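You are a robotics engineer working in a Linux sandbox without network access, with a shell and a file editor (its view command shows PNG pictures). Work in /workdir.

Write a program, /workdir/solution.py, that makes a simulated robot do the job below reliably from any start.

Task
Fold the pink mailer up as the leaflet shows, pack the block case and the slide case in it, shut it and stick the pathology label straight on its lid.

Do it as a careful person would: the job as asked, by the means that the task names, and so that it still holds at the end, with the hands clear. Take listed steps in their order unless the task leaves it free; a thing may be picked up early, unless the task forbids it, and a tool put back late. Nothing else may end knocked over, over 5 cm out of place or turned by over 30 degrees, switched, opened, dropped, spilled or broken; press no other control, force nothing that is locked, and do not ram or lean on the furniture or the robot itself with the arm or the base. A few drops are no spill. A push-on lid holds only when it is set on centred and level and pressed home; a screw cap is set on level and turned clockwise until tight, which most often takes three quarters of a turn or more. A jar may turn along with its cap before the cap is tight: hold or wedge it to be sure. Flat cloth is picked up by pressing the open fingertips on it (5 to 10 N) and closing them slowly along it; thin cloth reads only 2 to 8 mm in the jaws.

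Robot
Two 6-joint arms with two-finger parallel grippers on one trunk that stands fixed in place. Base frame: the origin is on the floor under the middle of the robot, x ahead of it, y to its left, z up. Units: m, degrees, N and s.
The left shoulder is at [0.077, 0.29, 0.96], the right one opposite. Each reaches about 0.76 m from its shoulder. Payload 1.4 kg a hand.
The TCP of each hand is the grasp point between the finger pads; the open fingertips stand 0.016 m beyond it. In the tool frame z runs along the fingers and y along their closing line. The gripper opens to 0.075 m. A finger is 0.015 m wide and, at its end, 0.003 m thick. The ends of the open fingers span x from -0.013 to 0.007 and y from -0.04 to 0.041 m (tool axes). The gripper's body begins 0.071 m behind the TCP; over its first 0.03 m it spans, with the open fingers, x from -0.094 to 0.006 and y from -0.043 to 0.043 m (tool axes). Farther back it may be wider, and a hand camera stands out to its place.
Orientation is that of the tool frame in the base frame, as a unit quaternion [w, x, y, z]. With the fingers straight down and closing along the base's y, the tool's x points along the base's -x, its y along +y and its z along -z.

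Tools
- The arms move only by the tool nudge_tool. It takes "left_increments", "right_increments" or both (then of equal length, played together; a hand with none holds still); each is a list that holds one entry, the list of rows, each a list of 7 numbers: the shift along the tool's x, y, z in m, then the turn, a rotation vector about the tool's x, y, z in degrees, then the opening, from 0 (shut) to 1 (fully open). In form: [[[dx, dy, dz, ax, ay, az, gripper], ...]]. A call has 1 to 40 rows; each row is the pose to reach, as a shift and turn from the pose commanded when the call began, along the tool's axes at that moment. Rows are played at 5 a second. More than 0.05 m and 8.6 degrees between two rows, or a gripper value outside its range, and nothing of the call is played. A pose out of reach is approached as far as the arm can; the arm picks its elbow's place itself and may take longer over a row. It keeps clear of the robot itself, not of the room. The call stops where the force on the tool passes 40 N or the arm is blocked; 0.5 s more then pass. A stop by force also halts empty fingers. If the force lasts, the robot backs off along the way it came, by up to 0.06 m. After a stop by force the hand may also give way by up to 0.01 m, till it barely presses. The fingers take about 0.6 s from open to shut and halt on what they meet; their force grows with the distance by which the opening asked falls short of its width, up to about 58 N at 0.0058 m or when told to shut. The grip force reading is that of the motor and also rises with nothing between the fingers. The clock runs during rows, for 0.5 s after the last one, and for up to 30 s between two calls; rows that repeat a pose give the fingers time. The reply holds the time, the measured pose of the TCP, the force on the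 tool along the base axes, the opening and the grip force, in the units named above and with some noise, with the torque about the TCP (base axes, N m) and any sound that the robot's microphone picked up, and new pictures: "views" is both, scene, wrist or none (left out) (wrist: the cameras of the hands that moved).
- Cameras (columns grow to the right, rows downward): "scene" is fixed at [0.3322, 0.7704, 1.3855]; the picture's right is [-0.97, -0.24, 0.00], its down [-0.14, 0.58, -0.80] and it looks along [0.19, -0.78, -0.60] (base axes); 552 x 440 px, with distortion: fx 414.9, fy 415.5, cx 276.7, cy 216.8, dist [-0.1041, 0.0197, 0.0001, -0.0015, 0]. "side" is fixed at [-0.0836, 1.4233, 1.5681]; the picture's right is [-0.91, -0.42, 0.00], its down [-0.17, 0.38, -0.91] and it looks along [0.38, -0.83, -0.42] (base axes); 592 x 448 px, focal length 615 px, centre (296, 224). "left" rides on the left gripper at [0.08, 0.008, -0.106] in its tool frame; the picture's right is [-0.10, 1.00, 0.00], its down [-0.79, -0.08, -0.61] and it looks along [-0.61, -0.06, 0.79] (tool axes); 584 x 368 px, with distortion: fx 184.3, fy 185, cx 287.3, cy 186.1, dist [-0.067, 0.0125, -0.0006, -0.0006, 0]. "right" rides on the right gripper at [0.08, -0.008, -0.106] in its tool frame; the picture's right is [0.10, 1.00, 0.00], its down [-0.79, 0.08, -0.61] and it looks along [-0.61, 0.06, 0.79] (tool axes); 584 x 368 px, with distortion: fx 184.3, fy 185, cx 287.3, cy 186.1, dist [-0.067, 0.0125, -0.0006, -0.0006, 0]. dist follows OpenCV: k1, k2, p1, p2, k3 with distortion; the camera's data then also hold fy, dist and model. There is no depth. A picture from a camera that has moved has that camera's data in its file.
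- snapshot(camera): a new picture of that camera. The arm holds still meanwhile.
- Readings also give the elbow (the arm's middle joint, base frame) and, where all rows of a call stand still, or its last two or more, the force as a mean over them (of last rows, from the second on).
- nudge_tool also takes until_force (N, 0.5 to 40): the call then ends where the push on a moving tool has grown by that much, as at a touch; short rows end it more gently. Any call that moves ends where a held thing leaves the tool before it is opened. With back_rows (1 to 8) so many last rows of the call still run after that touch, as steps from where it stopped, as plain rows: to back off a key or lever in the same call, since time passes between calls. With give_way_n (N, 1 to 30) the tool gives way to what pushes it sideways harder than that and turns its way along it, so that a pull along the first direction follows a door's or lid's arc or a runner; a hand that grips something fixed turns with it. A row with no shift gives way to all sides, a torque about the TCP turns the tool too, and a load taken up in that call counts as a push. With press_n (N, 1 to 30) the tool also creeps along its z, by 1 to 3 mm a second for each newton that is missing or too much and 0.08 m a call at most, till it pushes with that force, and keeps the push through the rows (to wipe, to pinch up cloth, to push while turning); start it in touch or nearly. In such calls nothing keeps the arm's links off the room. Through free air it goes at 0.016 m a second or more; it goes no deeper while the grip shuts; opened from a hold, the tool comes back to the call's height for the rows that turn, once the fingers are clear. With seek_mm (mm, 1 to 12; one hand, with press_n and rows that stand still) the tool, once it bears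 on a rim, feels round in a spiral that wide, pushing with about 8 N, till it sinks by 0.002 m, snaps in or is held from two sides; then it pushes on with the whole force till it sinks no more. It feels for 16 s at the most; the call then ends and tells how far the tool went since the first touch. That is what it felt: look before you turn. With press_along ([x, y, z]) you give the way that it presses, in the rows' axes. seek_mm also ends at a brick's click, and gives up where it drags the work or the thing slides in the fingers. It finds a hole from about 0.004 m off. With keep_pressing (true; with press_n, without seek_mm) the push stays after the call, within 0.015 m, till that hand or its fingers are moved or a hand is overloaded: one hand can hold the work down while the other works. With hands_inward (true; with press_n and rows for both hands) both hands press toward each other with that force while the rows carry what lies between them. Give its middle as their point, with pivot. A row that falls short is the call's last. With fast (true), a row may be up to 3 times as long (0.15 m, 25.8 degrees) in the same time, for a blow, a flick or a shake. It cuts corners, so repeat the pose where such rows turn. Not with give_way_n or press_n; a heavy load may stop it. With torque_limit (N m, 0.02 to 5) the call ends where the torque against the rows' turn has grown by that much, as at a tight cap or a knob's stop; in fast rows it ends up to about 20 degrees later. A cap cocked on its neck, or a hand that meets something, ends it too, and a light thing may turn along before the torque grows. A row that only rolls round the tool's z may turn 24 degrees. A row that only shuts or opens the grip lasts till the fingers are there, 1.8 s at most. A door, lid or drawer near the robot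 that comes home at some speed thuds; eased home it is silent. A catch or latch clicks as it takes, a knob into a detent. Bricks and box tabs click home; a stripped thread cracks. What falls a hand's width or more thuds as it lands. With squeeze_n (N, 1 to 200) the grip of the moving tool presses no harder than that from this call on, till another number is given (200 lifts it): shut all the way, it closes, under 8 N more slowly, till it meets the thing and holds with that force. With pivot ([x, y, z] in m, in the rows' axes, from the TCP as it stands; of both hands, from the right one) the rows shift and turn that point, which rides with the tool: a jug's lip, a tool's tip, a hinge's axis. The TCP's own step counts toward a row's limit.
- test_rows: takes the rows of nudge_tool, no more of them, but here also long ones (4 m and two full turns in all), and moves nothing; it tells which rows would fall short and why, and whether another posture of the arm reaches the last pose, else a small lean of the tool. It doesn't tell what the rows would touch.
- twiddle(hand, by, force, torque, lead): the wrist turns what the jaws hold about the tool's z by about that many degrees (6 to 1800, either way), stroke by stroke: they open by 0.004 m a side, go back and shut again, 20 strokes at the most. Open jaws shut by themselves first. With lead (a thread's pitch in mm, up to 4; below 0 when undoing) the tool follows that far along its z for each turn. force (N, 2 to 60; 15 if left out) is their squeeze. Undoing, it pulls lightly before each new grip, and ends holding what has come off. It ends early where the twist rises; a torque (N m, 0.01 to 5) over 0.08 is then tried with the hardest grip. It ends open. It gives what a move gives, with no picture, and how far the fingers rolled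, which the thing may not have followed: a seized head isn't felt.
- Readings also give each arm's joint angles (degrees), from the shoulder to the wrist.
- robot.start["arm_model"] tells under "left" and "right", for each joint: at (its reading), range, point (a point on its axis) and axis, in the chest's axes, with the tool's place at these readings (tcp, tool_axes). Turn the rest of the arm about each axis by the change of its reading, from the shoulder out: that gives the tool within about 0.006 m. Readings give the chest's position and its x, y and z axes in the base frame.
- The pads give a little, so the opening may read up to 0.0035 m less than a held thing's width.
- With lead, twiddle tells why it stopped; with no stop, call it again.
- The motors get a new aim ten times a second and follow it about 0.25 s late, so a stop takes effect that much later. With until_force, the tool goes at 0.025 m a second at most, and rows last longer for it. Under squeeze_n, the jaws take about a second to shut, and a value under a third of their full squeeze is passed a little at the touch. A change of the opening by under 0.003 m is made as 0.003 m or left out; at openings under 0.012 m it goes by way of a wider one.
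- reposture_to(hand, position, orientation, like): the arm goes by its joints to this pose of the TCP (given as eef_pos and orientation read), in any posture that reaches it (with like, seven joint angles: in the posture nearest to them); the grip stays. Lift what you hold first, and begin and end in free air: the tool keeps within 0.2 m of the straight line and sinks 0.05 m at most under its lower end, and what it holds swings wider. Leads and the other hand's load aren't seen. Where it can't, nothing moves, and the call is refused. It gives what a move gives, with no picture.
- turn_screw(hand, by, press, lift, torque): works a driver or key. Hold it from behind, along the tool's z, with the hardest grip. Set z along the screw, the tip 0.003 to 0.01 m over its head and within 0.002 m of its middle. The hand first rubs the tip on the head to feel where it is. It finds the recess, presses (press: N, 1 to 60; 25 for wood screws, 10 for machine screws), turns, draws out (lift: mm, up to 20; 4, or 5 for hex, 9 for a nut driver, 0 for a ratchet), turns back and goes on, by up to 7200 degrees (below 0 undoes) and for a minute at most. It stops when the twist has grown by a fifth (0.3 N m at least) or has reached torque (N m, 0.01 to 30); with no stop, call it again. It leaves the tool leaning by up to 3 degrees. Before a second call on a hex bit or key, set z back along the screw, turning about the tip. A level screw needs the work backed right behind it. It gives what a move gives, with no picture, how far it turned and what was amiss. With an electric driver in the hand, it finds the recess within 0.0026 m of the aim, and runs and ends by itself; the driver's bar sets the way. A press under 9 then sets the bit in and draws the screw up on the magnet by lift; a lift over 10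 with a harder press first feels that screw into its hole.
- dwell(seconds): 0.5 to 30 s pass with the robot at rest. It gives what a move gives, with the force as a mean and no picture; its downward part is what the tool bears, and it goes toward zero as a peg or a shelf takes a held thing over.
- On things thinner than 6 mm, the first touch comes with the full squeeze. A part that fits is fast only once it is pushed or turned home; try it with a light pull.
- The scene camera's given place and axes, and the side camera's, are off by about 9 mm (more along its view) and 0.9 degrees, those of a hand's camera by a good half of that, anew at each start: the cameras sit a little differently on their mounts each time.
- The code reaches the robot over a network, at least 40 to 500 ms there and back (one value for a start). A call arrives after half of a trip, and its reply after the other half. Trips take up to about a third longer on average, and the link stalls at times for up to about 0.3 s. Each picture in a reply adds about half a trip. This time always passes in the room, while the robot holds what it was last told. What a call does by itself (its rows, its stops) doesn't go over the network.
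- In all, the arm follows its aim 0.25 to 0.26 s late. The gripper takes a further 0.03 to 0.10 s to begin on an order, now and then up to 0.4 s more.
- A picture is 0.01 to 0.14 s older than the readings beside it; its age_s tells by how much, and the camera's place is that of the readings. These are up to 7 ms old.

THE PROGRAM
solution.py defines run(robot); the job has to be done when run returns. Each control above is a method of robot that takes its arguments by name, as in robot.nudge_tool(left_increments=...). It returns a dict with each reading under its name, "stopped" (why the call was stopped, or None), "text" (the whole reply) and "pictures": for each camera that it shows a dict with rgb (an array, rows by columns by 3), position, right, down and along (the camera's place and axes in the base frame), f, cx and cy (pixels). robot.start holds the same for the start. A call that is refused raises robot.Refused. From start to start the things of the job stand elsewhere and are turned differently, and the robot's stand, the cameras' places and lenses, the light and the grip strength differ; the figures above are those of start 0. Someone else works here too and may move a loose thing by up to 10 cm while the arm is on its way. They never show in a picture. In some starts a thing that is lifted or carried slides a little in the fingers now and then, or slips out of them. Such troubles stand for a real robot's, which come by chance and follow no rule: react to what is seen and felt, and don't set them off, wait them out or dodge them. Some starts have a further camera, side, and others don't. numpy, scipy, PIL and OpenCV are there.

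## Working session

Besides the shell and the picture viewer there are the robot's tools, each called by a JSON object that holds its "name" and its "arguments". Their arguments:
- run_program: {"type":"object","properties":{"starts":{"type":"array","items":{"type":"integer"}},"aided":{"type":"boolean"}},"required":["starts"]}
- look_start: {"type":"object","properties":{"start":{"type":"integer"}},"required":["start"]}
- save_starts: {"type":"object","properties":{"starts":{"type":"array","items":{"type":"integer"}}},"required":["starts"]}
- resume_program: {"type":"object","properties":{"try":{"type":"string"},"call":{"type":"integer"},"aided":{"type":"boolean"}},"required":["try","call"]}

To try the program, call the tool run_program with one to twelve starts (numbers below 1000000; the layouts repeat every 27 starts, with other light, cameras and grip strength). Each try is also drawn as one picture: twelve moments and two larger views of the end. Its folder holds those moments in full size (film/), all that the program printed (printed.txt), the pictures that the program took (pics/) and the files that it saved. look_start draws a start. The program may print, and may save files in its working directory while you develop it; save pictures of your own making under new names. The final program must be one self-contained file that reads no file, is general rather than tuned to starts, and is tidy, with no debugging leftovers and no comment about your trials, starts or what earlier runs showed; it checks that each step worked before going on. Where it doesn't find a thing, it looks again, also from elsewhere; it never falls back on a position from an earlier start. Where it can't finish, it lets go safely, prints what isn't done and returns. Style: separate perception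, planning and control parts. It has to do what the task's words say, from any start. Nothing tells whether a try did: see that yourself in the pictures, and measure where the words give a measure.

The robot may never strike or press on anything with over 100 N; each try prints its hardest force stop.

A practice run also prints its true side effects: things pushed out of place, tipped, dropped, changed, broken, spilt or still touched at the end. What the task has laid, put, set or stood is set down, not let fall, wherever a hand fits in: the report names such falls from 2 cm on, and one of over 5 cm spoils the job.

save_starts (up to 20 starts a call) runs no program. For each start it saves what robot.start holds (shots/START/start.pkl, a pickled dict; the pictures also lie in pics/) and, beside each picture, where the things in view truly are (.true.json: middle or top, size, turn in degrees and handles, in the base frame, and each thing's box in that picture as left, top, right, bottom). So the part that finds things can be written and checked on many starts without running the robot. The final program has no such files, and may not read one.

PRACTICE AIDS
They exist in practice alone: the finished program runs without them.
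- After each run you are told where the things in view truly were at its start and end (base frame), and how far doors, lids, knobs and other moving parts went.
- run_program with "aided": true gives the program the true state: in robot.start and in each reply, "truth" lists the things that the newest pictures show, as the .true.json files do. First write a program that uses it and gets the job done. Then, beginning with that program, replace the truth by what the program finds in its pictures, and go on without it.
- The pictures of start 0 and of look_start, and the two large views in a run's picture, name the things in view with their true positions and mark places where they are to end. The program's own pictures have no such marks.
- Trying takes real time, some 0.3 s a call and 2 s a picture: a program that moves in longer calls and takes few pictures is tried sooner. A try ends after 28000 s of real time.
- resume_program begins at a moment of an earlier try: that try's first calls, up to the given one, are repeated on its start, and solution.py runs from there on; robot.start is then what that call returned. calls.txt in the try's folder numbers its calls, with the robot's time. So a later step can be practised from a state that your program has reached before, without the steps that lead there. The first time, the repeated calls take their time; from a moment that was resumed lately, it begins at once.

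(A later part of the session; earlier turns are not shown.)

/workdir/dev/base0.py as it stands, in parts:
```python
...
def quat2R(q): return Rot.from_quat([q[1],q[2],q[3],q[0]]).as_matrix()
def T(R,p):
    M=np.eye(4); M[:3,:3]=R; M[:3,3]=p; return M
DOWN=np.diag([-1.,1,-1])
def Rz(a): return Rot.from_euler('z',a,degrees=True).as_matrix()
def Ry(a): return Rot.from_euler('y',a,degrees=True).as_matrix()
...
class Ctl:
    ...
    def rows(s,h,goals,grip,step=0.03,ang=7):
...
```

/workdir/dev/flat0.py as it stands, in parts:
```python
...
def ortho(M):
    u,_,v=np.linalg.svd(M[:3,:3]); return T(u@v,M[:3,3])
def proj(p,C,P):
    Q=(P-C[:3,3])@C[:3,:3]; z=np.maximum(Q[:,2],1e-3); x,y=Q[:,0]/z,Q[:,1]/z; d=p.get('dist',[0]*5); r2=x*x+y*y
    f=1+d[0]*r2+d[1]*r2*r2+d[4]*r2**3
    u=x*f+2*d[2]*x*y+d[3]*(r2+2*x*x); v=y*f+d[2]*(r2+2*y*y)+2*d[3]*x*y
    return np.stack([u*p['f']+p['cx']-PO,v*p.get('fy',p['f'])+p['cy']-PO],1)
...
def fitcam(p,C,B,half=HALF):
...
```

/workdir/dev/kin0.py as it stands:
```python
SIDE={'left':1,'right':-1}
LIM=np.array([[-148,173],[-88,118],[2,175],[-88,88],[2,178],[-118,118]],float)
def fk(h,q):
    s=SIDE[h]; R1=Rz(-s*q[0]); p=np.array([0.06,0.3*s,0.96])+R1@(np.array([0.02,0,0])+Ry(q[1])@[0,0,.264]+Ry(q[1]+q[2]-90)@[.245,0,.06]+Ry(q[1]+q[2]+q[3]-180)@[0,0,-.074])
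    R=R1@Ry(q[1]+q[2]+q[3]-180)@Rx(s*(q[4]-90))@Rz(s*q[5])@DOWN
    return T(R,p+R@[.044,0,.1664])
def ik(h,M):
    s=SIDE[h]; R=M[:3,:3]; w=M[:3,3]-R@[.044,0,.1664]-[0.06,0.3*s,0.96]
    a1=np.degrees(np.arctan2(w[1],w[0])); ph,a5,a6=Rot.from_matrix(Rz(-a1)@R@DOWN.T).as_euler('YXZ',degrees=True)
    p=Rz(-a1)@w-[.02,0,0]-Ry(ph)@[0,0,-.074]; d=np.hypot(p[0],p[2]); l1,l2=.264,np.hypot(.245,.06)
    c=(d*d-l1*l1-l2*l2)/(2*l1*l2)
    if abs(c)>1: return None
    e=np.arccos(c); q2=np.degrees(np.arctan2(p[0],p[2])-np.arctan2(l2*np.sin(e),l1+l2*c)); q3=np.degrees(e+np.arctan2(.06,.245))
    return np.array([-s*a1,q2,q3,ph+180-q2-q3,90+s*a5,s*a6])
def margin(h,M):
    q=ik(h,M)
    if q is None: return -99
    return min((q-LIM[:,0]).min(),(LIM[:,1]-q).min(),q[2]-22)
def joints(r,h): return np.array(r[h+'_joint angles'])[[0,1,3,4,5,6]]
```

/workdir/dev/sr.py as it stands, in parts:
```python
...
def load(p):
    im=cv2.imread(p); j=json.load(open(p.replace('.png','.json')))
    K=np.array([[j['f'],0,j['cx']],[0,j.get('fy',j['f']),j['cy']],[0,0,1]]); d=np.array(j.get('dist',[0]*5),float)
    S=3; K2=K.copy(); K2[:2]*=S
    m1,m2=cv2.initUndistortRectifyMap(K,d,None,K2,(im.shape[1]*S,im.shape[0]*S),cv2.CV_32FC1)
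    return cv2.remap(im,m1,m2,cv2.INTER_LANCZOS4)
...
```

{"name": "run_program", "arguments": {"starts": [20], "aided": true}}

```text
start 20: the program ran to its end; ended at 55 s after 35 calls; force stops 0; side effects: none; picture: runs/006_start20/film.png
truly, at the start (base frame, m): pink mailer middle [0.389, 0.033, 0.741], turned -87.0 degrees; block case middle [0.563, -0.236, 0.758], turned -87.0 degrees; pink mailer inside top [0.393, 0.034, 0.743], turned -87.0 degrees; slide case middle [0.491, -0.24, 0.757], turned -87.0 degrees; pathology label middle [0.664, -0.231, 0.823], turned -87.0 degrees; pink mailer front wall middle [0.306, 0.029, 0.741], turned to 0.0 degrees (shut 90.0, open 0.0); pink mailer left front ear middle [0.303, 0.132, 0.741], turned to -0.0 degrees (shut 90.0, open 0.0); pink mailer right front ear middle [0.312, -0.073, 0.741], turned to -0.0 degrees (shut 90.0, open 0.0); pink mailer left outer wall middle [0.384, 0.148, 0.741], turned to -0.0 degrees (shut 90.0, open 0.0); pink mailer right outer wall middle [0.395, -0.081, 0.741], turned to -0.0 degrees (shut 90.0, open 0.0); pink mailer right inner wall middle [0.398, -0.15, 0.741], turned to -0.0 degrees (shut 90.0, open 0.0); pink mailer left wall top middle [0.382, 0.183, 0.741], turned to -0.0 degrees (shut 90.0, open 0.0); pink mailer right wall top middle [0.396, -0.116, 0.741], turned to -0.0 degrees (shut 90.0, open 0.0); pink mailer back wall middle [0.472, 0.037, 0.741], turned to -0.0 degrees (shut 90.0, open 0.0); pink mailer left inner wall middle [0.38, 0.217, 0.741], turned to -0.0 degrees (shut 90.0, open 0.0); pink mailer left back ear middle [0.466, 0.14, 0.741], turned to 0.0 degrees (shut 90.0, open 0.0)
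truly, at the end (base frame, m): pink mailer middle [0.389, 0.033, 0.741], turned -87.0 degrees; block case middle [0.563, -0.236, 0.758], turned -87.0 degrees; pink mailer inside top [0.393, 0.034, 0.743], turned -87.0 degrees; slide case middle [0.491, -0.24, 0.757], turned -87.0 degrees; pathology label middle [0.664, -0.231, 0.823], turned -87.0 degrees; pink mailer left back ear middle [0.466, 0.14, 0.741], turned to 0.0 degrees (shut 90.0, open 0.0); pink mailer left outer wall middle [0.384, 0.148, 0.741], turned to -0.0 degrees (shut 90.0, open 0.0); pink mailer left wall top middle [0.382, 0.183, 0.741], turned to -0.0 degrees (shut 90.0, open 0.0); pink mailer right back ear middle [0.475, -0.065, 0.741], turned to 0.0 degrees (shut 90.0, open 0.0); pink mailer back wall middle [0.472, 0.037, 0.741], turned to -0.0 degrees (shut 90.0, open 0.0); pink mailer right outer wall middle [0.395, -0.081, 0.741], turned to -0.0 degrees (shut 90.0, open 0.0); pink mailer left inner wall middle [0.38, 0.217, 0.741], turned to -0.0 degrees (shut 90.0, open 0.0); pink mailer right wall top middle [0.396, -0.116, 0.741], turned to -0.0 degrees (shut 90.0, open 0.0); pink mailer left lid wing middle [0.549, 0.136, 0.741], turned to 0.0 degrees (shut 90.0, open 0.0); pink mailer right inner wall middle [0.398, -0.15, 0.741], turned to -0.0 degrees (shut 90.0, open 0.0); pink mailer left front ear middle [0.303, 0.132, 0.741], turned to -0.0 degrees (shut 90.0, open 0.0)
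truly, parts that move: pink mailer front wall turns from 90 (shut) to 0 (open) degrees: 0 at the start, 0 to 0 on the way, 0 at the end; pink mailer left front ear turns from 90 (shut) to 0 (open) degrees: -0 at the start, -0 to -0 on the way, -0 at the end; pink mailer right front ear turns from 90 (shut) to 0 (open) degrees: -0 at the start, -0 to -0 on the way, -0 at the end; pink mailer left outer wall turns from 90 (shut) to 0 (open) degrees: -0 at the start, -0 to -0 on the way, -0 at the end; pink mailer right outer wall turns from 90 (shut) to 0 (open) degrees: -0 at the start, -0 to -0 on the way, -0 at the end; pink mailer right inner wall turns from 90 (shut) to 0 (open) degrees: -0 at the start, -0 to -0 on the way, -0 at the end; pink mailer left wall top turns from 90 (shut) to 0 (open) degrees: -0 at the start, -0 to -0 on the way, -0 at the end; pink mailer right wall top turns from 90 (shut) to 0 (open) degrees: -0 at the start, -0 to -0 on the way, -0 at the end
[ 30.6952  31.4122 102.0305  16.8848  85.363   -8.0759]
```

```bash
cd /workdir; python3 - <<'E'
import pickle,numpy as np,cv2
st,data=pickle.load(open('runs/006_start20/data.pkl','rb'))
ims=[r['pictures'][h]['rgb'][::-1,::-1][20:320,20:280] for k,h,r in data]
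g=lambda im:cv2.resize((255*(im/255.)**.55).astype(np.uint8),None,fx=1.6,fy=1.6,interpolation=cv2.INTER_CUBIC)
sel=[0,1,2,3,4,5,6,7,8,10,12,14]
W=np.vstack([np.hstack([g(ims[i]) for i in sel[k:k+4]]) for k in range(0,12,4)])
cv2.imwrite('v/a.png',W[...,::-1])
E
```

```text
(no output)
```

View /workdir/v/a.png

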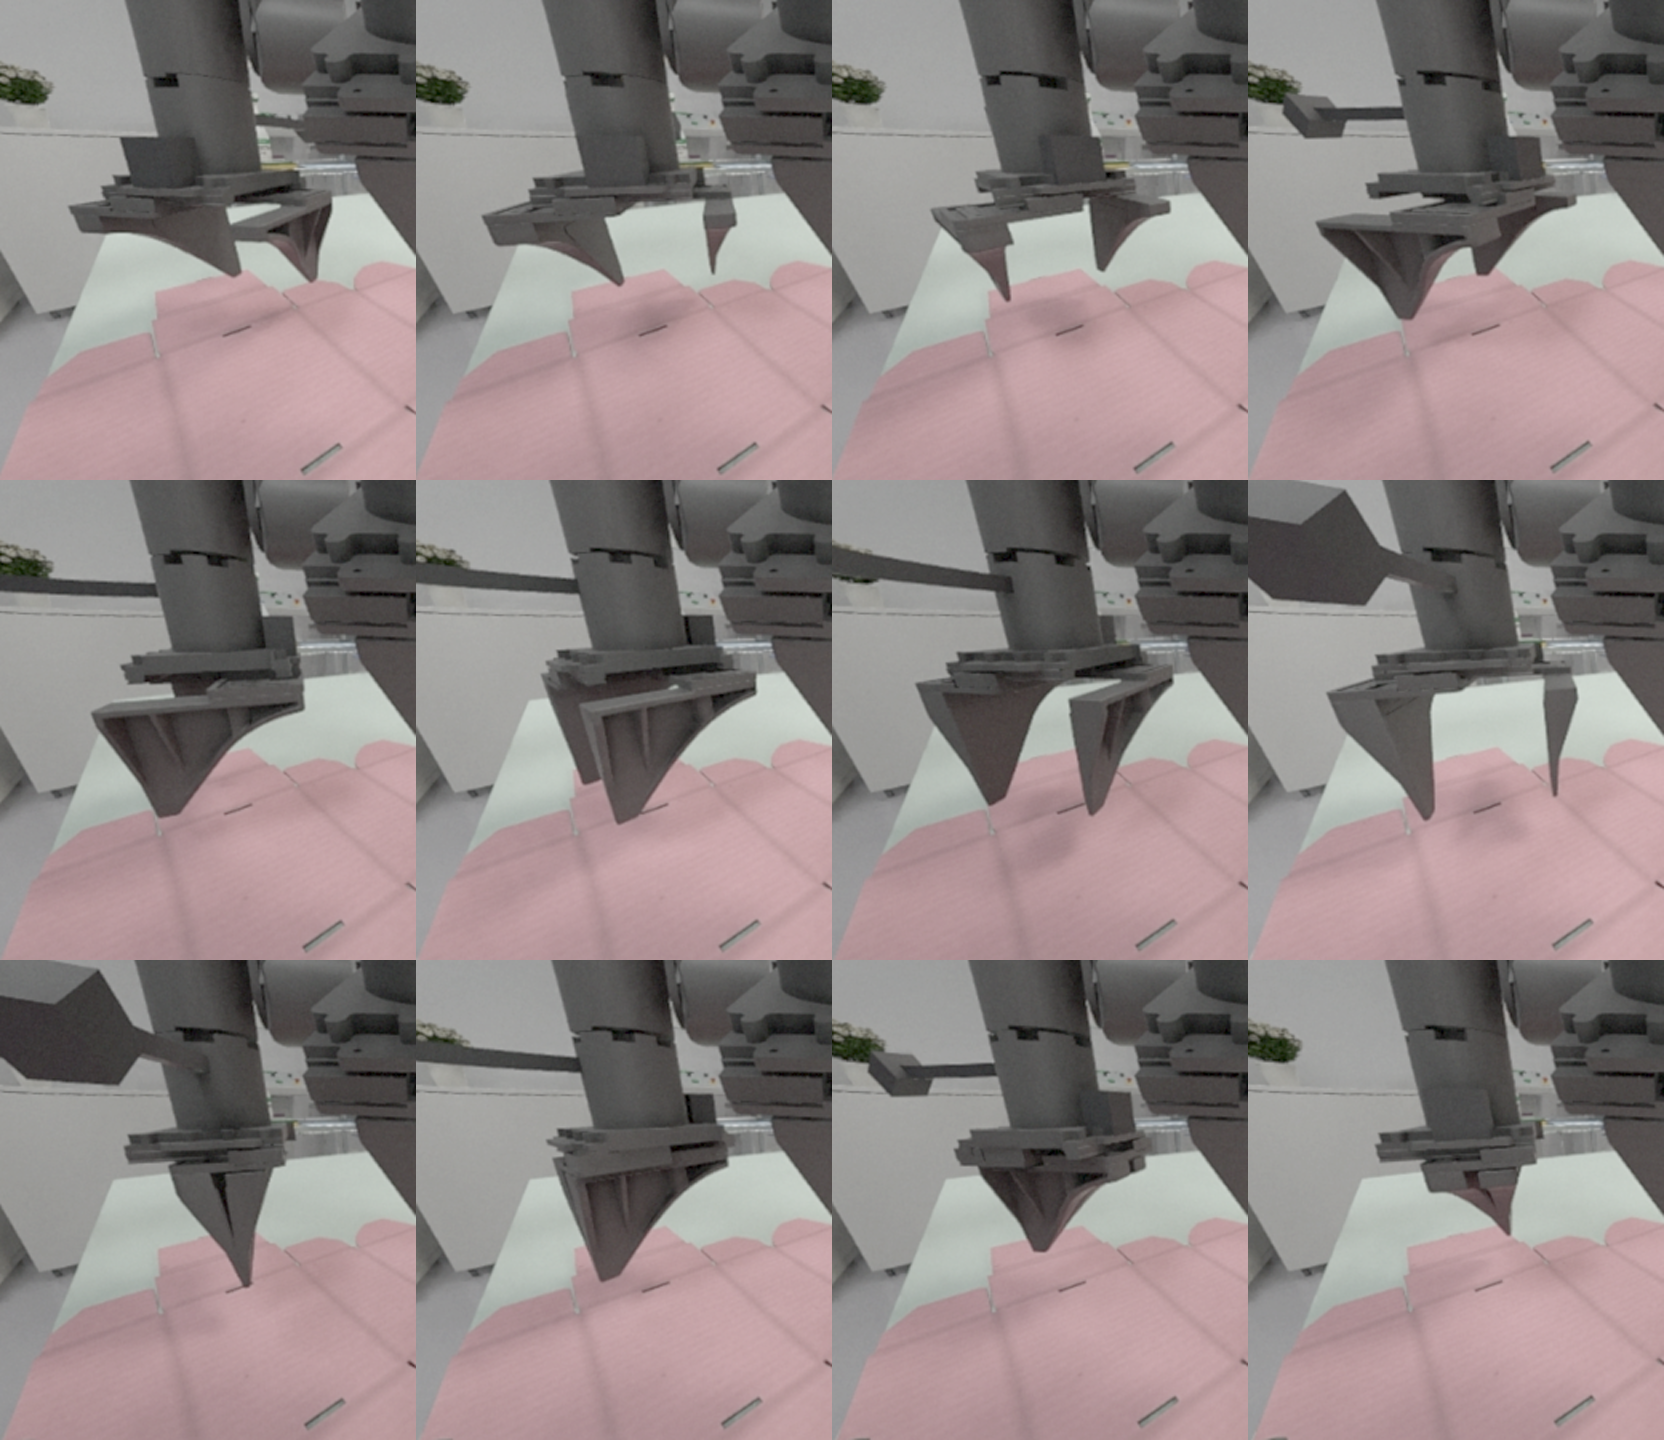

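```bash
cd /workdir; cat > dev/carve.py <<'E'
for f in('base0','kin0','flat0'): exec(open(f'dev/{f}.py').read())
st,data=pickle.load(open('runs/006_start20/data.pkl','rb'))
B=T(Rz(-87),[.389,.033,.741]); off=np.array([-0.26,0.24,0.19,-0.66,-0.73,-3.51])
p=data[3][2]['pictures']['right']; XR=np.array([[0.0967, -0.7863, -0.6103, 0.08], [0.9953, 0.0768, 0.0588, -0.0072], [0.0006, -0.6131, 0.79, -0.1077], [0.0, 0.0, 0.0, 1.0]])
C0=fk('right',joints(data[3][2],'right')+[-0.32,0.16,0.36,-0.32,-0.59,-1.27])@ortho(XR)@dT(np.array([-0.89,2.36,-6.02,-0.55,-0.36,0.68])*[.001,.001,.001,.01745,.01745,.01745])
o=fitcam(p,C0,B); C=o['C']; print((C-C0)[:3,3],len(o['e']))
xs=np.arange(-.11,.03,.001); ys=np.arange(-.08,.08,.001); zs=np.arange(-.13,.03,.001)
G=np.stack(np.meshgrid(xs,ys,zs,indexing='ij'),-1).reshape(-1,3)
out=[]
for sel in(range(8),range(8,16)):
    cnt=np.zeros(len(G),np.int8)
    for i in sel:
        r=data[i][2]; p=r['pictures']['right']; M=fk('left',joints(r,'left')+off)
        u=proj(p,C,G@M[:3,:3].T+M[:3,3]); g=p['rgb'].astype(np.float32).mean(2)
        cnt+=map_coordinates(g,[u[:,1],u[:,0]],order=1,mode='nearest')>85
    V=(cnt<1).reshape(len(xs),len(ys),len(zs))
    for z in range(18,-125,-6):
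        k=np.argmin(abs(zs-z/1000)); S=V[:,:,k]&(ys>0)[None] if z>-70 else V[:,:,k]
        if S.any():
            a,b=np.nonzero(S); S2=V[:,:,k]&(ys<0)[None]; b2=np.nonzero(S2)[1]
            print(z,'x %.0f %.0f y %.0f %.0f'%(xs[a.min()]*1e3,xs[a.max()]*1e3,ys[b.min()]*1e3,ys[b.max()]*1e3), 'neg y',(ys[[b2.min(),b2.max()]]*1e3).round() if len(b2) else '')
    out.append(np.hstack([V.any(1).T,V.any(0).T]))
im=cv2.resize((np.vstack(out)*200).astype(np.uint8),None,fx=3,fy=3,interpolation=cv2.INTER_NEAREST); cv2.imwrite('v/a.png',im)
E
python3 dev/carve.py
```

```text
[ 0.0024 -0.0017  0.0002] 142
12 x -5 7 y 37 39 neg y [-41. -38.]
6 x -11 7 y 36 40 neg y [-42. -38.]
0 x -17 7 y 36 41 neg y [-44. -38.]
-6 x -22 7 y 36 44 neg y [-45. -38.]
-12 x -28 7 y 36 46 neg y [-47. -39.]
-18 x -34 7 y 36 49 neg y [-49. -39.]
-24 x -39 7 y 36 52 neg y [-51. -39.]
-30 x -46 8 y 36 56 neg y [-54. -39.]
-36 x -52 8 y 36 62 neg y [-57. -39.]
-42 x -59 8 y 36 63 neg y [-59. -39.]
-48 x -69 8 y 38 63 neg y [-61. -40.]
-54 x -90 8 y 39 62 neg y [-63. -41.]
-60 x -100 9 y 20 65 neg y [-65. -41.]
-66 x -109 12 y 0 77 neg y [-68.  -1.]
-72 x -110 14 y -60 79 neg y [-60.  -1.]
-78 x -110 12 y -45 78 neg y [-45.  -1.]
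-84 x -94 8 y -44 44 neg y [-44.  -1.]
-90 x -94 -14 y -31 33 neg y [-31.  -1.]
-96 x -110 -14 y -31 47 neg y [-31.  -1.]
-102 x -110 -14 y -31 51 neg y [-31.  -1.]
-108 x -110 -14 y -32 51 neg y [-32.  -1.]
-114 x -72 -14 y -29 29 neg y [-29.  -1.]
-120 x -72 26 y -29 29 neg y [-29.  -1.]
6 x -10 5 y 0 4 neg y [-2. -1.]
0 x -16 6 y 0 5 neg y [-4. -1.]
-6 x -22 6 y 0 6 neg y [-6. -1.]
-12 x -28 6 y 0 8 neg y [-7. -1.]
-18 x -34 6 y 0 10 neg y [-9. -1.]
-24 x -40 6 y 0 11 neg y [-10.  -1.]
-30 x -46 7 y 0 13 neg y [-13.  -1.]
-36 x -53 7 y 0 15 neg y [-16.  -1.]
-42 x -62 8 y 0 18 neg y [-18.  -1.]
-48 x -74 8 y 0 21 neg y [-21.  -1.]
-54 x -88 8 y 0 27 neg y [-25.  -1.]
-60 x -95 8 y 0 35 neg y [-33.  -1.]
-66 x -105 9 y 0 40 neg y [-36.  -1.]
-72 x -110 12 y -44 72 neg y [-44.  -1.]
-78 x -110 6 y -49 77 neg y [-49.  -1.]
-84 x -96 9 y -44 79 neg y [-44.  -1.]
-90 x -95 -5 y -38 40 neg y [-38.  -1.]
-96 x -110 -15 y -28 51 neg y [-28.  -1.]
-102 x -110 -15 y -29 51 neg y [-29.  -1.]
-108 x -110 -15 y -29 51 neg y [-29.  -1.]
-114 x -110 -15 y -29 33 neg y [-29.  -1.]
-120 x -82 -12 y -29 30 neg y [-29.  -1.]
```

View /workdir/v/a.png

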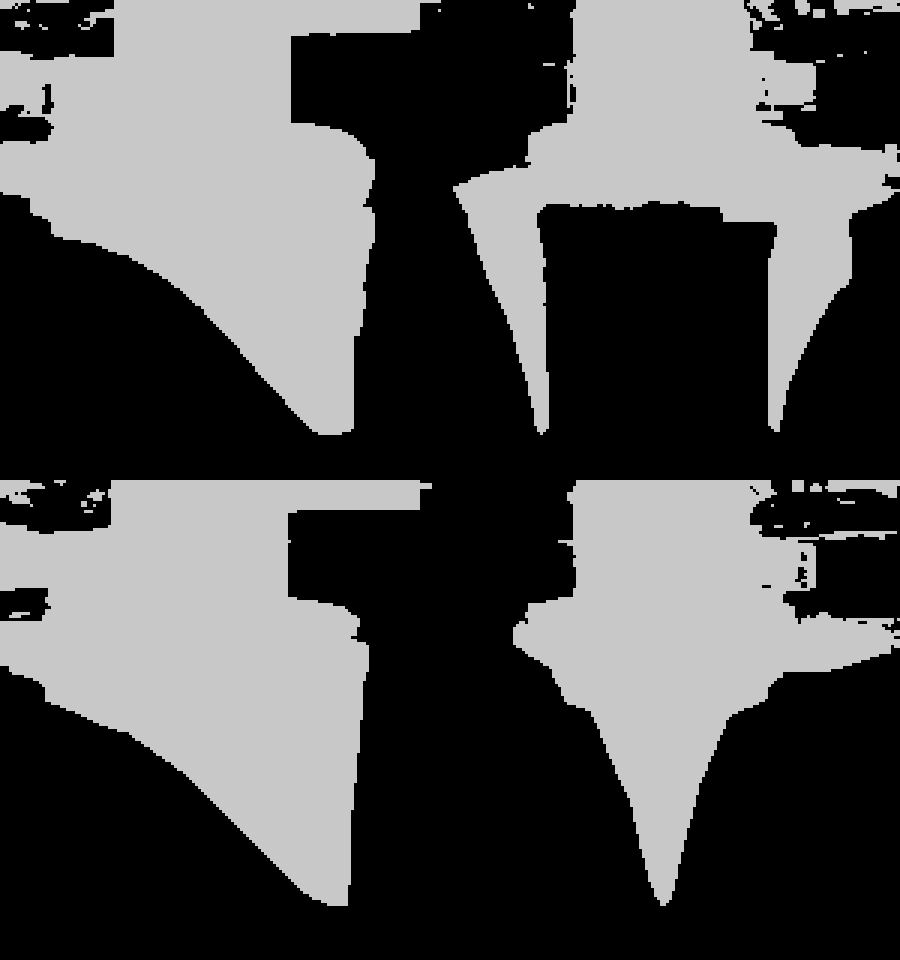

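```bash
cd /workdir
cat >> dev/kin0.py <<'E'
def jac(h,q):
    M=fk(h,q); J=np.zeros((6,6))
    for i in range(6):
        N=fk(h,q+np.eye(6)[i]*.01); J[:3,i]=(N[:3,3]-M[:3,3]); J[3:,i]=Rot.from_matrix(N[:3,:3]@M[:3,:3].T).as_rotvec()
    return J/np.radians(.01)
E
cat > dev/an4.py <<'E'
for f in('base0','kin0'): exec(open(f'dev/{f}.py').read())
np.set_printoptions(precision=2)
E=[];Tq=[];Q=[];DQ=[]
for run in ['004_start20','004_start47','004_start12']:
    st,data=pickle.load(open(f'runs/{run}/data.pkl','rb')); prev=None
    for h,M,r,k in data:
        q=joints(r,h); 
        if prev is not None and prev[0]==h:
            E.append(np.radians(ik(h,M)-q)); Tq.append(jac(h,q).T@np.r_[r[h+'_ft_force'],r[h+'_ft_torque']]); Q.append(np.r_[q,k=='pic']); DQ.append(q-prev[1])
        prev=(h,q)
E=np.array(E);Tq=np.array(Tq);Q=np.array(Q);DQ=np.array(DQ)
for j in range(6):
    k=np.polyfit(E[:,j],Tq[:,j],1); print(j,k,np.std(Tq[:,j]-np.polyval(k,E[:,j])))
    for lo,hi in((.2,1),(1,2),(2,4),(4,100)):
        for sg in(1,-1):
          for pic in (0,1):
            m=(DQ[:,j]*sg>lo)&(DQ[:,j]*sg<hi)&(Q[:,6]==pic)
            if m.sum()>4: print('   %s%+d(%g-%g): %.2f+-%.2f'%('sp'[pic],sg,lo,hi,np.degrees(E[m,j]).mean(),np.degrees(E[m,j]).std()),end='')
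        print()
E
python3 dev/an4.py
```

```text
0 [-5.3  -0.03] 0.2755351650140038
   s+1(0.2-1): 0.36+-0.19   s-1(0.2-1): -0.36+-0.21   p-1(0.2-1): -0.43+-0.11
   s+1(1-2): 0.38+-0.13   p+1(1-2): 0.36+-0.10   s-1(1-2): -0.38+-0.14
   s+1(2-4): 0.32+-0.11   p+1(2-4): 0.36+-0.11   s-1(2-4): -0.37+-0.15   p-1(2-4): -0.43+-0.08
   p+1(4-100): 0.27+-0.13   p-1(4-100): -0.33+-0.13
1 [4.6  0.09] 0.3113547849059574
   s+1(0.2-1): 0.94+-0.80   s-1(0.2-1): -1.25+-1.21   p-1(0.2-1): 0.36+-0.62
   s+1(1-2): 1.30+-0.34   s-1(1-2): -1.58+-0.93
   s+1(2-4): 1.50+-0.29   p+1(2-4): 1.06+-0.19   s-1(2-4): -1.93+-0.43
   s+1(4-100): 1.39+-0.58   p+1(4-100): 1.21+-0.26   s-1(4-100): -1.23+-0.30   p-1(4-100): -1.50+-0.25
2 [-26.74   0.06] 0.3692680210648532
   s+1(0.2-1): 0.60+-0.71   p+1(0.2-1): 0.83+-1.24   s-1(0.2-1): -0.95+-0.54
   s+1(1-2): 0.86+-0.30   s-1(1-2): -1.10+-0.45
   s+1(2-4): 0.94+-0.29   s-1(2-4): -1.19+-0.42
   s+1(4-100): 0.96+-0.36   p+1(4-100): 0.68+-0.46   s-1(4-100): -1.18+-0.64   p-1(4-100): -0.86+-0.60
3 [10.49  0.09] 0.3764060879882057
   s+1(0.2-1): 0.88+-0.66   s-1(0.2-1): -0.58+-0.92
   s+1(1-2): 1.31+-0.56   s-1(1-2): -1.12+-1.20
   s+1(2-4): 1.82+-0.53   s-1(2-4): -1.81+-0.51
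   s+1(4-100): 2.22+-0.60   p+1(4-100): 0.63+-0.51   s-1(4-100): -2.62+-0.74   p-1(4-100): -0.88+-0.48
4 [-0.95  0.01] 0.09678927413366972
   s+1(0.2-1): 0.58+-0.51   s-1(0.2-1): -0.60+-0.48
   s+1(1-2): 1.02+-0.22   s-1(1-2): -1.11+-0.12
   p+1(2-4): 0.10+-0.58   p-1(2-4): -0.85+-0.12
   p+1(4-100): 0.66+-0.34   p-1(4-100): -0.64+-0.32
5 [-1.77  0.  ] 0.06609826000980164
   s+1(0.2-1): 0.56+-0.45   s-1(0.2-1): -0.62+-0.55
   s+1(1-2): 1.05+-0.21   s-1(1-2): -1.05+-0.24
   s+1(2-4): 1.12+-0.34   s-1(2-4): -1.03+-0.15
   p+1(4-100): 0.73+-0.14   p-1(4-100): -0.73+-0.14
```

```bash
cd /workdir; cat > dev/an4.py <<'E'
for f in('base0','kin0'): exec(open(f'dev/{f}.py').read())
np.set_printoptions(precision=3)
D=[]
for run in ['004_start20','004_start47','004_start12']:
    st,data=pickle.load(open(f'runs/{run}/data.pkl','rb'))
    for h,M,r,k in data:
        if k=='pic':
            q=joints(r,h); D.append((jac(h,q),np.radians(ik(h,M)-q),np.r_[r[h+'_ft_force'],r[h+'_ft_torque']]))
for lam in(0,.01,.03,.1):
  for w in (1,.3,.1,.03,0.001):
    A=[];b=[]
    for J,e,f in D:
        W=np.diag([1,1,1,w,w,w]); Jw=W@J
        A.append(-(W@np.linalg.solve(Jw@Jw.T+lam**2*np.eye(6)+1e-12*np.eye(6),Jw)*e)); b.append(f)
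    A=np.array(A);b=np.array(b)
    k=np.linalg.lstsq(A[:,:3].reshape(-1,6),b[:,:3].ravel(),rcond=None)[0]
    print(lam,w,k.round(1),np.std(A@k-b,0),np.std(b,0)[[0,1,2,4]])
E
python3 dev/an4.py
```

```text
0 1 [12.4 16.9  1.4  4.5 -1.8  2.6] [0.916 0.752 0.588 0.338 0.365 0.158] [1.773 1.612 0.558 0.029]
0 0.3 [12.4 16.9  1.4  4.5 -1.8  2.6] [0.916 0.752 0.588 0.338 0.365 0.158] [1.773 1.612 0.558 0.029]
0 0.1 [12.4 16.9  1.4  4.5 -1.8  2.6] [0.916 0.752 0.588 0.338 0.365 0.158] [1.773 1.612 0.558 0.029]
0 0.03 [12.4 16.9  1.4  4.5 -1.8  2.6] [0.916 0.752 0.588 0.338 0.365 0.158] [1.773 1.612 0.558 0.029]
0 0.001 [12.4 16.9  1.4  4.5 -1.8  2.6] [0.916 0.752 0.588 0.338 0.365 0.158] [1.773 1.612 0.558 0.029]
0.01 1 [12.4 17.1  1.7  4.7 -1.7  2.6] [0.901 0.744 0.584 0.339 0.369 0.159] [1.773 1.612 0.558 0.029]
0.01 0.3 [12.4 17.2  1.8  4.8 -1.6  2.6] [0.893 0.74  0.583 0.34  0.371 0.16 ] [1.773 1.612 0.558 0.029]
0.01 0.1 [12.5 17.7  3.2  5.8 -1.3  2.7] [0.84  0.722 0.575 0.341 0.381 0.163] [1.773 1.612 0.558 0.029]
0.01 0.03 [13.8 17.5 14.   8.7 -3.7  4.3] [0.77  0.789 0.579 0.291 0.352 0.141] [1.773 1.612 0.558 0.029]
0.01 0.001 [16.4  6.2 53.7  1.9  3.  98.8] [1.001 1.005 0.592 0.032 0.028 0.021] [1.773 1.612 0.558 0.029]
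0.03 1 [12.5 17.7  3.8  5.2 -1.2  2.6] [0.825 0.719 0.563 0.34  0.382 0.165] [1.773 1.612 0.558 0.029]
0.03 0.3 [12.6 17.9  5.1  5.8 -1.2  2.7] [0.799 0.719 0.56  0.338 0.384 0.164] [1.773 1.612 0.558 0.029]
0.03 0.1 [13.7 17.7 13.3  8.2 -3.4  4. ] [0.764 0.781 0.572 0.297 0.358 0.145] [1.773 1.612 0.558 0.029]
0.03 0.03 [16.  10.8 42.1  5.1  4.9 14. ] [0.942 0.989 0.549 0.104 0.118 0.078] [1.773 1.612 0.558 0.029]
0.03 0.001 [ 16.2   6.2  54.4   1.9   3.  102.4] [1.001 1.004 0.591 0.032 0.028 0.025] [1.773 1.612 0.558 0.029]
0.1 1 [14.2 19.3 18.5  6.  -2.5  3.2] [0.749 0.812 0.542 0.293 0.359 0.154] [1.773 1.612 0.558 0.029]
0.1 0.3 [15.5 18.7 25.8  8.3 -6.2  4.9] [0.786 0.86  0.562 0.253 0.321 0.134] [1.773 1.612 0.558 0.029]
0.1 0.1 [17.3 12.3 49.6  5.2  6.1 14.7] [0.939 0.991 0.537 0.096 0.109 0.081] [1.773 1.612 0.558 0.029]
0.1 0.03 [19.5  7.9 59.1  1.   5.3 77.7] [0.993 1.009 0.552 0.034 0.032 0.066] [1.773 1.612 0.558 0.029]
0.1 0.001 [ 17.4   7.4  60.2   1.4   4.2 114. ] [0.995 0.996 0.564 0.032 0.029 0.026] [1.773 1.612 0.558 0.029]
```

```bash
cd /workdir; cat > dev/mot0.py <<'E'
PLAY=np.array([.37,1.2,.8,.75,.68,.73]); KP=np.array([80,80,80,10,10,10.])
TIP=np.array([.002,0,.016])
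def lerp(A,B,t):
    rv=Rot.from_matrix(A[:3,:3].T@B[:3,:3]).as_rotvec()
    return T(A[:3,:3]@Rot.from_rotvec(rv*t).as_matrix(),A[:3,3]+(B[:3,3]-A[:3,3])*t)
def gap(A,B): return np.linalg.norm(A[:3,3]-B[:3,3]),np.degrees(Rot.from_matrix(A[:3,:3].T@B[:3,:3]).magnitude())
def tip_pose(R,p,tip=TIP): return T(R,np.asarray(p)-R@tip)
class Arm: pass
class Mot:
    def __init__(s,robot,off,state=None):
        s.r=robot; s.last=robot.start; s.a={}; s.log=[]; s.n=0
        if state: s.a,s.n=state; return
        for h in SIDE:
            a=s.a[h]=dict(off=np.array(off[h]),grip=1.,F=np.zeros(3))
            a['cmd']=T(quat2R(s.last[h+'_orientation']),s.last[h+'_eef_pos']); a['goal']=s.pose(h)
    def q(s,h):
        return joints(s.last,h)
    def pose(s,h): return fk(h,s.q(h)+s.a[h]['off'])
    def tip(s,h,tip=TIP): return (s.pose(h)@np.r_[tip,1])[:3]
    def plan(s,h,ways,step,ang):
        a=s.a[h]; cur,g,F=a['goal'],a['grip'],a['F']; out=[]
        for w in ways:
            if not isinstance(w,dict): w=dict(M=w)
            M=w.get('M',cur); g2=w.get('g',g); F2=np.array(w.get('F',F),float); d,r=gap(cur,M)
            n=w.get('n') or max(1,int(np.ceil(max(d/w.get('step',step),r/ang))))
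            out+=[(lerp(cur,M,i/n),g+(g2-g)*i/n,F+(F2-F)*i/n) for i in range(1,n+1)]; cur,g,F=M,g2,F2
        return out
    def go(s,step=.02,ang=6,hold=1,views=None,tag=None,opts={},**ways):
        P={h:s.plan(h,w,step,ang) for h,w in ways.items()}; n=max(map(len,P.values()))+hold; C={}
        for h,p in P.items():
            a=s.a[h]; p=p+[p[-1]]*(n-len(p)); q=s.q(h); lead=np.clip(ik(h,a['cmd'])-q,-PLAY,PLAY); C[h]=[]
            if np.any(a['F']): q=ik(h,a['goal'])-a['off']; lead=a['lead']
            for M,g,F in p:
                qt=ik(h,M)
                if qt is None: raise RuntimeError(f'{h} out of reach {M[:3,3]}')
                qd=qt-a['off']; lead=np.clip(lead+10*(qd-q),-PLAY,PLAY); q=qd; qc=qd+lead
                if np.any(F):
                    J=jac(h,qt); qc=qc+np.degrees(J.T@np.r_[F,np.cross(M[:3,:3]@TIP,F)]/KP)
                if np.any(qc<LIM[:,0]+1) or np.any(qc>LIM[:,1]-1) or qc[2]<17: raise RuntimeError(f'{h} limit {qc} {M[:3,3]}')
                C[h].append((fk(h,qc),g))
            a['goal'],a['grip'],a['F']=p[-1]; a['lead']=lead
        R={h:[] for h in C}; prev={h:s.a[h]['cmd'] for h in C}
        for i in range(n):
            k=max(1,*[int(np.ceil(max(d/.048,r/8.4))) for d,r in(gap(prev[h],C[h][i][0]) for h in C)])
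            for h in C: R[h]+=[(lerp(prev[h],C[h][i][0],j/k),C[h][i][1]) for j in range(1,k+1)]; prev[h]=C[h][i][0]
        n=len(R[h])
        for i in range(0,n,40):
            kw=dict(opts)
            for h in R:
                inv=np.linalg.inv(s.a[h]['cmd']); rows=[]
                for M,g in R[h][i:i+40]:
                    d=inv@M; rows.append([*map(float,d[:3,3]),*map(float,Rot.from_matrix(d[:3,:3]).as_rotvec(degrees=True)),float(np.clip(g,0,1))])
                kw[h+'_increments']=[rows]; s.a[h]['cmd']=M
            if views and i+40>=n: kw['views']=views
            s.last=s.r.nudge_tool(**kw); s.n+=1; s.log.append((s.n,tag,pickle.loads(pickle.dumps(s.a)),{k:v for k,v in s.last.items() if k!='pictures'}))
            for l in s.last['text'].split('\n'):
                if not l.startswith(('left_','right_','chest','time','left joints','right joints')): print('   >>',s.n,l[:200])
            if s.last['stopped']: break
        if tag: s.show(tag,list(ways))
        return s.last
    def settle(s,*hs,tol=.001,n=3):
        for i in range(n):
            bad=[h for h in hs if gap(s.pose(h),s.a[h]['goal'])[0]>tol]
            if not bad: break
            s.go(**{h:[s.a[h]['goal']] for h in bad})
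    def snap(s,*cams):
        out={}
        for c in cams:
            r=s.r.snapshot(camera=c); s.n+=1; out.update(r['pictures'])
            if 'truth' in r: s.last['truth']=r['truth']
        return out
    def angles(s):
        sh=lambda n:''.join(w[0] for w in n.split()[2:]).upper()+('l' if n.endswith('r lid') else '')
        o=[]
        for t in s.last.get('truth',[]):
            if t['name']=='pink mailer': o.insert(0,'M%s/%g/t%g'%(t['centre'],t['yaw'],t['tilt']))
            elif 'now' in t and abs(t['now'])>.5: o.append('%s=%g'%(sh(t['name']),t['now']))
        return ' '.join(o)
    B=np.eye(4)
    def show(s,tag,hs):
        Bi=np.linalg.inv(s.B); f=lambda v:'['+' '.join('%.1f'%x for x in v)+']'
        print(s.n,tag,*['%s tip%s e%s F%s w%.1f'%(h[0].upper(),f((Bi@np.r_[s.tip(h),1])[:3]*1e3),f(Bi[:3,:3]@(s.tip(h)-(s.a[h]['goal']@np.r_[TIP,1])[:3])*1e3),f(Bi[:3,:3]@s.last[h+'_ft_force']),s.last[h+'_grip_width']*1e3) for h in hs],s.angles())
    def save(s): pickle.dump(s.log,open('log.pkl','wb'))
OFF20={'left':[-0.26,0.24,0.19,-0.66,-0.73,-3.51],'right':[-0.32,0.16,0.36,-0.32,-0.59,-1.27]}
E
cat > dev/e4.py <<'E'
def run(robot):
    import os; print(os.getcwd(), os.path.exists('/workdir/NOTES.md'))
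    m=Mot(robot,OFF20); B=m.B=T(Rz(-87),[.389,.033,.740])
    W=lambda x,y,z:(B@[x/1e3,y/1e3,z/1e3,1])[:3]
    m.go(left=[dict(M=T(DOWN,[.27,.42,.98]),g=0)],right=[dict(M=T(DOWN,[.27,-.42,.98]),g=0)],tag='park')
    for h,R,xy in(('right',Rz(35)@Ry(-10)@DOWN,(110,240)),('left',Rz(-45)@Ry(-25)@DOWN,(-20,0))):
        if h=='right': xy=(180,100)
        m.go(**{h:[tip_pose(R,W(*xy,80))]},tag='above')
        for z in (20,10,8,6,4,2,0,-2,-4,-8):
            m.go(**{h:[tip_pose(R,W(*xy,z))]},step=.01,tag=f'z{z}')
        m.go(**{h:[tip_pose(R,W(*xy,20))]},tag='up'); m.go(**{h:[tip_pose(R,W(*xy,2))]},step=.005,tag='dn')
        for F in (3,6,10,15,20,10,0):
            m.go(**{h:[dict(F=[0,0,-F],n=2)]},tag=f'F{F}'); print('      qerr',(ik(h,m.a[h]['cmd'])-m.q(h)).round(2), (jac(h,m.q(h))[2]).round(3))
        if h=='left':
            m.go(left=[dict(F=[0,0,-6],n=2)],views='both',tag='drag0')
            m.go(left=[tip_pose(R,W(-20,20,2))],step=.004,views='both',tag='drag')
            m.go(left=[tip_pose(Rz(15)@R,W(-20,20,2))],ang=3,views='both',tag='twist')
            m.go(left=[dict(F=[0,0,0],n=2)])
        m.go(**{h:[tip_pose(R,W(*xy,80))]},tag='up')
        m.go(**{h:[T(DOWN,[.27,.42*SIDE[h],.98])]})
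    m.save()
E
cat dev/base0.py dev/kin0.py dev/mot0.py dev/e4.py > solution.py
```

```text
(no output)
```

{"name": "run_program", "arguments": {"starts": [20], "aided": true}}

```text
start 20: the program ran to its end; ended at 91 s after 49 calls; force stops 0; side effects: none; picture: runs/007_start20/film.png
truly, at the start (base frame, m): pink mailer middle [0.389, 0.033, 0.741], turned -87.0 degrees; block case middle [0.563, -0.236, 0.758], turned -87.0 degrees; pink mailer inside top [0.393, 0.034, 0.743], turned -87.0 degrees; slide case middle [0.491, -0.24, 0.757], turned -87.0 degrees; pathology label middle [0.664, -0.231, 0.823], turned -87.0 degrees; pink mailer front wall middle [0.306, 0.029, 0.741], turned to 0.0 degrees (shut 90.0, open 0.0); pink mailer left front ear middle [0.303, 0.132, 0.741], turned to -0.0 degrees (shut 90.0, open 0.0); pink mailer right front ear middle [0.312, -0.073, 0.741], turned to -0.0 degrees (shut 90.0, open 0.0); pink mailer left outer wall middle [0.384, 0.148, 0.741], turned to -0.0 degrees (shut 90.0, open 0.0); pink mailer right outer wall middle [0.395, -0.081, 0.741], turned to -0.0 degrees (shut 90.0, open 0.0); pink mailer right inner wall middle [0.398, -0.15, 0.741], turned to -0.0 degrees (shut 90.0, open 0.0); pink mailer left wall top middle [0.382, 0.183, 0.741], turned to -0.0 degrees (shut 90.0, open 0.0); pink mailer right wall top middle [0.396, -0.116, 0.741], turned to -0.0 degrees (shut 90.0, open 0.0); pink mailer back wall middle [0.472, 0.037, 0.741], turned to -0.0 degrees (shut 90.0, open 0.0); pink mailer left inner wall middle [0.38, 0.217, 0.741], turned to -0.0 degrees (shut 90.0, open 0.0); pink mailer left back ear middle [0.466, 0.14, 0.741], turned to 0.0 degrees (shut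 90.0, open 0.0)
truly, at the end (base frame, m): pink mailer middle [0.391, 0.033, 0.741], turned -87.0 degrees; block case middle [0.563, -0.236, 0.758], turned -87.0 degrees; pink mailer inside top [0.395, 0.033, 0.743], turned -87.0 degrees; slide case middle [0.491, -0.24, 0.757], turned -87.0 degrees; pathology label middle [0.664, -0.231, 0.823], turned -87.0 degrees; pink mailer left inner wall middle [0.382, 0.217, 0.742], turned to -0.0 degrees (shut 90.0, open 0.0); pink mailer left wall top middle [0.384, 0.183, 0.742], turned to -0.0 degrees (shut 90.0, open 0.0); pink mailer left front ear middle [0.304, 0.132, 0.742], turned to 0.0 degrees (shut 90.0, open 0.0); pink mailer left outer wall middle [0.385, 0.148, 0.742], turned to 0.0 degrees (shut 90.0, open 0.0); pink mailer right inner wall middle [0.399, -0.151, 0.742], turned to -0.0 degrees (shut 90.0, open 0.0); pink mailer right wall top middle [0.398, -0.117, 0.742], turned to -0.0 degrees (shut 90.0, open 0.0); pink mailer left back ear middle [0.467, 0.139, 0.742], turned to 0.0 degrees (shut 90.0, open 0.0); pink mailer right front ear middle [0.314, -0.073, 0.742], turned to 0.0 degrees (shut 90.0, open 0.0); pink mailer right outer wall middle [0.396, -0.082, 0.742], turned to 0.0 degrees (shut 90.0, open 0.0)
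truly, parts that move: pink mailer front wall turns from 90 (shut) to 0 (open) degrees: 0 at the start, 0 to 0 on the way, 0 at the end; pink mailer left front ear turns from 90 (shut) to 0 (open) degrees: -0 at the start, -0 to -0 on the way, 0 at the end; pink mailer right front ear turns from 90 (shut) to 0 (open) degrees: -0 at the start, -0 to -0 on the way, 0 at the end; pink mailer left outer wall turns from 90 (shut) to 0 (open) degrees: -0 at the start, -0 to -0 on the way, 0 at the end; pink mailer right outer wall turns from 90 (shut) to 0 (open) degrees: -0 at the start, -0 to -0 on the way, 0 at the end; pink mailer right inner wall turns from 90 (shut) to 0 (open) degrees: -0 at the start, -0 to -0 on the way, -0 at the end; pink mailer left wall top turns from 90 (shut) to 0 (open) degrees: -0 at the start, -0 to -0 on the way, -0 at the end; pink mailer right wall top turns from 90 (shut) to 0 (open) degrees: -0 at the start, -0 to -0 on the way, -0 at the end
-0.5 4.0] e[-1.4 -0.5 0.0] F[0.1 0.9 1.1] w0.0 M[0.389, 0.033, 0.741]/-87/t0
30 z2 L tip[-22.2 0.9 3.4] e[-2.2 0.9 1.4] F[0.1 0.6 2.4] w0.0 M[0.389, 0.033, 0.741]/-87/t0
31 z0 L tip[-20.2 -0.2 3.5] e[-0.2 -0.2 3.5] F[-1.7 -0.4 5.0] w0.0 M[0.389, 0.033, 0.741]/-87/t0
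32 z-2 L tip[-22.1 0.9 2.8] e[-2.1 0.9 4.8] F[-2.1 -1.3 5.5] w0.0 M[0.389, 0.033, 0.741]/-87/t0
33 z-4 L tip[-20.7 -0.7 2.5] e[-0.7 -0.7 6.5] F[-1.2 -0.9 7.3] w0.0 M[0.389, 0.033, 0.741]/-87/t0
34 z-8 L tip[-22.6 0.4 1.8] e[-2.6 0.4 9.8] F[-2.9 -2.9 10.1] w0.0 M[0.389, 0.033, 0.741]/-87/t0
35 up L tip[-18.6 1.4 20.0] e[1.4 1.4 -0.0] F[-0.1 -0.1 -0.2] w0.0 M[0.389, 0.033, 0.741]/-87/t0
36 dn L tip[-22.3 -3.9 3.0] e[-2.3 -3.9 1.0] F[-1.2 -0.4 4.4] w0.0 M[0.389, 0.033, 0.741]/-87/t0
37 F3 L tip[-23.9 -2.6 2.6] e[-3.9 -2.6 0.6] F[-2.9 -3.6 7.8] w0.0 M[0.389, 0.033, 0.741]/-87/t0
      qerr [-0.17  2.42 -0.5  -0.6  -0.56 -0.67] [ 0.    -0.381 -0.232 -0.056 -0.005  0.001]
38 F6 L tip[-24.0 -2.8 2.4] e[-4.0 -2.8 0.4] F[-3.2 -3.7 10.5] w0.0 M[0.389, 0.033, 0.741]/-87/t0
      qerr [-0.17  3.16  0.21  0.24 -0.47 -0.67] [ 0.    -0.38  -0.232 -0.056 -0.005  0.001]
39 F10 L tip[-24.9 -3.3 1.8] e[-4.9 -3.3 -0.2] F[-1.4 -3.2 14.0] w0.0 M[0.389, 0.033, 0.741]/-87/t0
      qerr [-0.17  4.18  1.    1.45 -0.46 -0.57] [-0.    -0.38  -0.23  -0.054 -0.004  0.001]
40 F15 L tip[-25.1 -3.6 1.2] e[-5.1 -3.6 -0.8] F[-0.9 -2.3 18.8] w0.0 M[0.389, 0.033, 0.741]/-87/t0
      qerr [-0.17  5.48  1.86  3.34 -0.32 -0.57] [ 0.    -0.379 -0.23  -0.054 -0.004  0.001]
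41 F20 L tip[-25.9 -4.4 0.1] e[-5.9 -4.4 -1.9] F[-1.0 -2.1 23.7] w0.0 M[0.389, 0.033, 0.741]/-87/t0
      qerr [-0.17  6.58  3.12  4.53 -0.18 -0.47] [ 0.    -0.378 -0.227 -0.051 -0.004  0.001]
42 F10 L tip[-23.0 -3.7 2.0] e[-3.0 -3.7 0.0] F[-2.4 -2.5 16.8] w0.0 M[0.389, 0.033, 0.741]/-87/t0
      qerr [-0.37  3.98  1.5   0.95 -0.36 -0.57] [ 0.    -0.38  -0.23  -0.054 -0.005  0.001]
43 F0 L tip[-22.7 -2.9 2.8] e[-2.7 -2.9 0.8] F[-3.0 -3.8 11.0] w0.0 M[0.389, 0.033, 0.741]/-87/t0
      qerr [-0.27  1.28 -0.22 -2.73 -0.54 -0.67] [ 0.    -0.381 -0.232 -0.054 -0.005  0.001]
44 drag0 L tip[-22.7 -3.6 2.2] e[-2.7 -3.6 0.2] F[-1.7 -0.9 16.1] w0.0 M[0.389, 0.033, 0.741]/-87/t0
45 drag L tip[-25.0 -1.3 1.7] e[-5.0 -21.3 -0.3] F[-2.4 -6.0 12.6] w0.0 M[0.389, 0.033, 0.741]/-87/t0
46 twist L tip[-24.7 -0.9 1.9] e[-4.7 -20.9 -0.1] F[-2.6 -4.3 14.4] w0.0 M[0.389, 0.033, 0.741]/-87/t0
48 up L tip[-21.0 -0.8 79.2] e[-1.0 -0.8 -0.8] F[-0.5 0.0 -0.6] w0.0 M[0.391, 0.033, 0.741]/-87/t0
```

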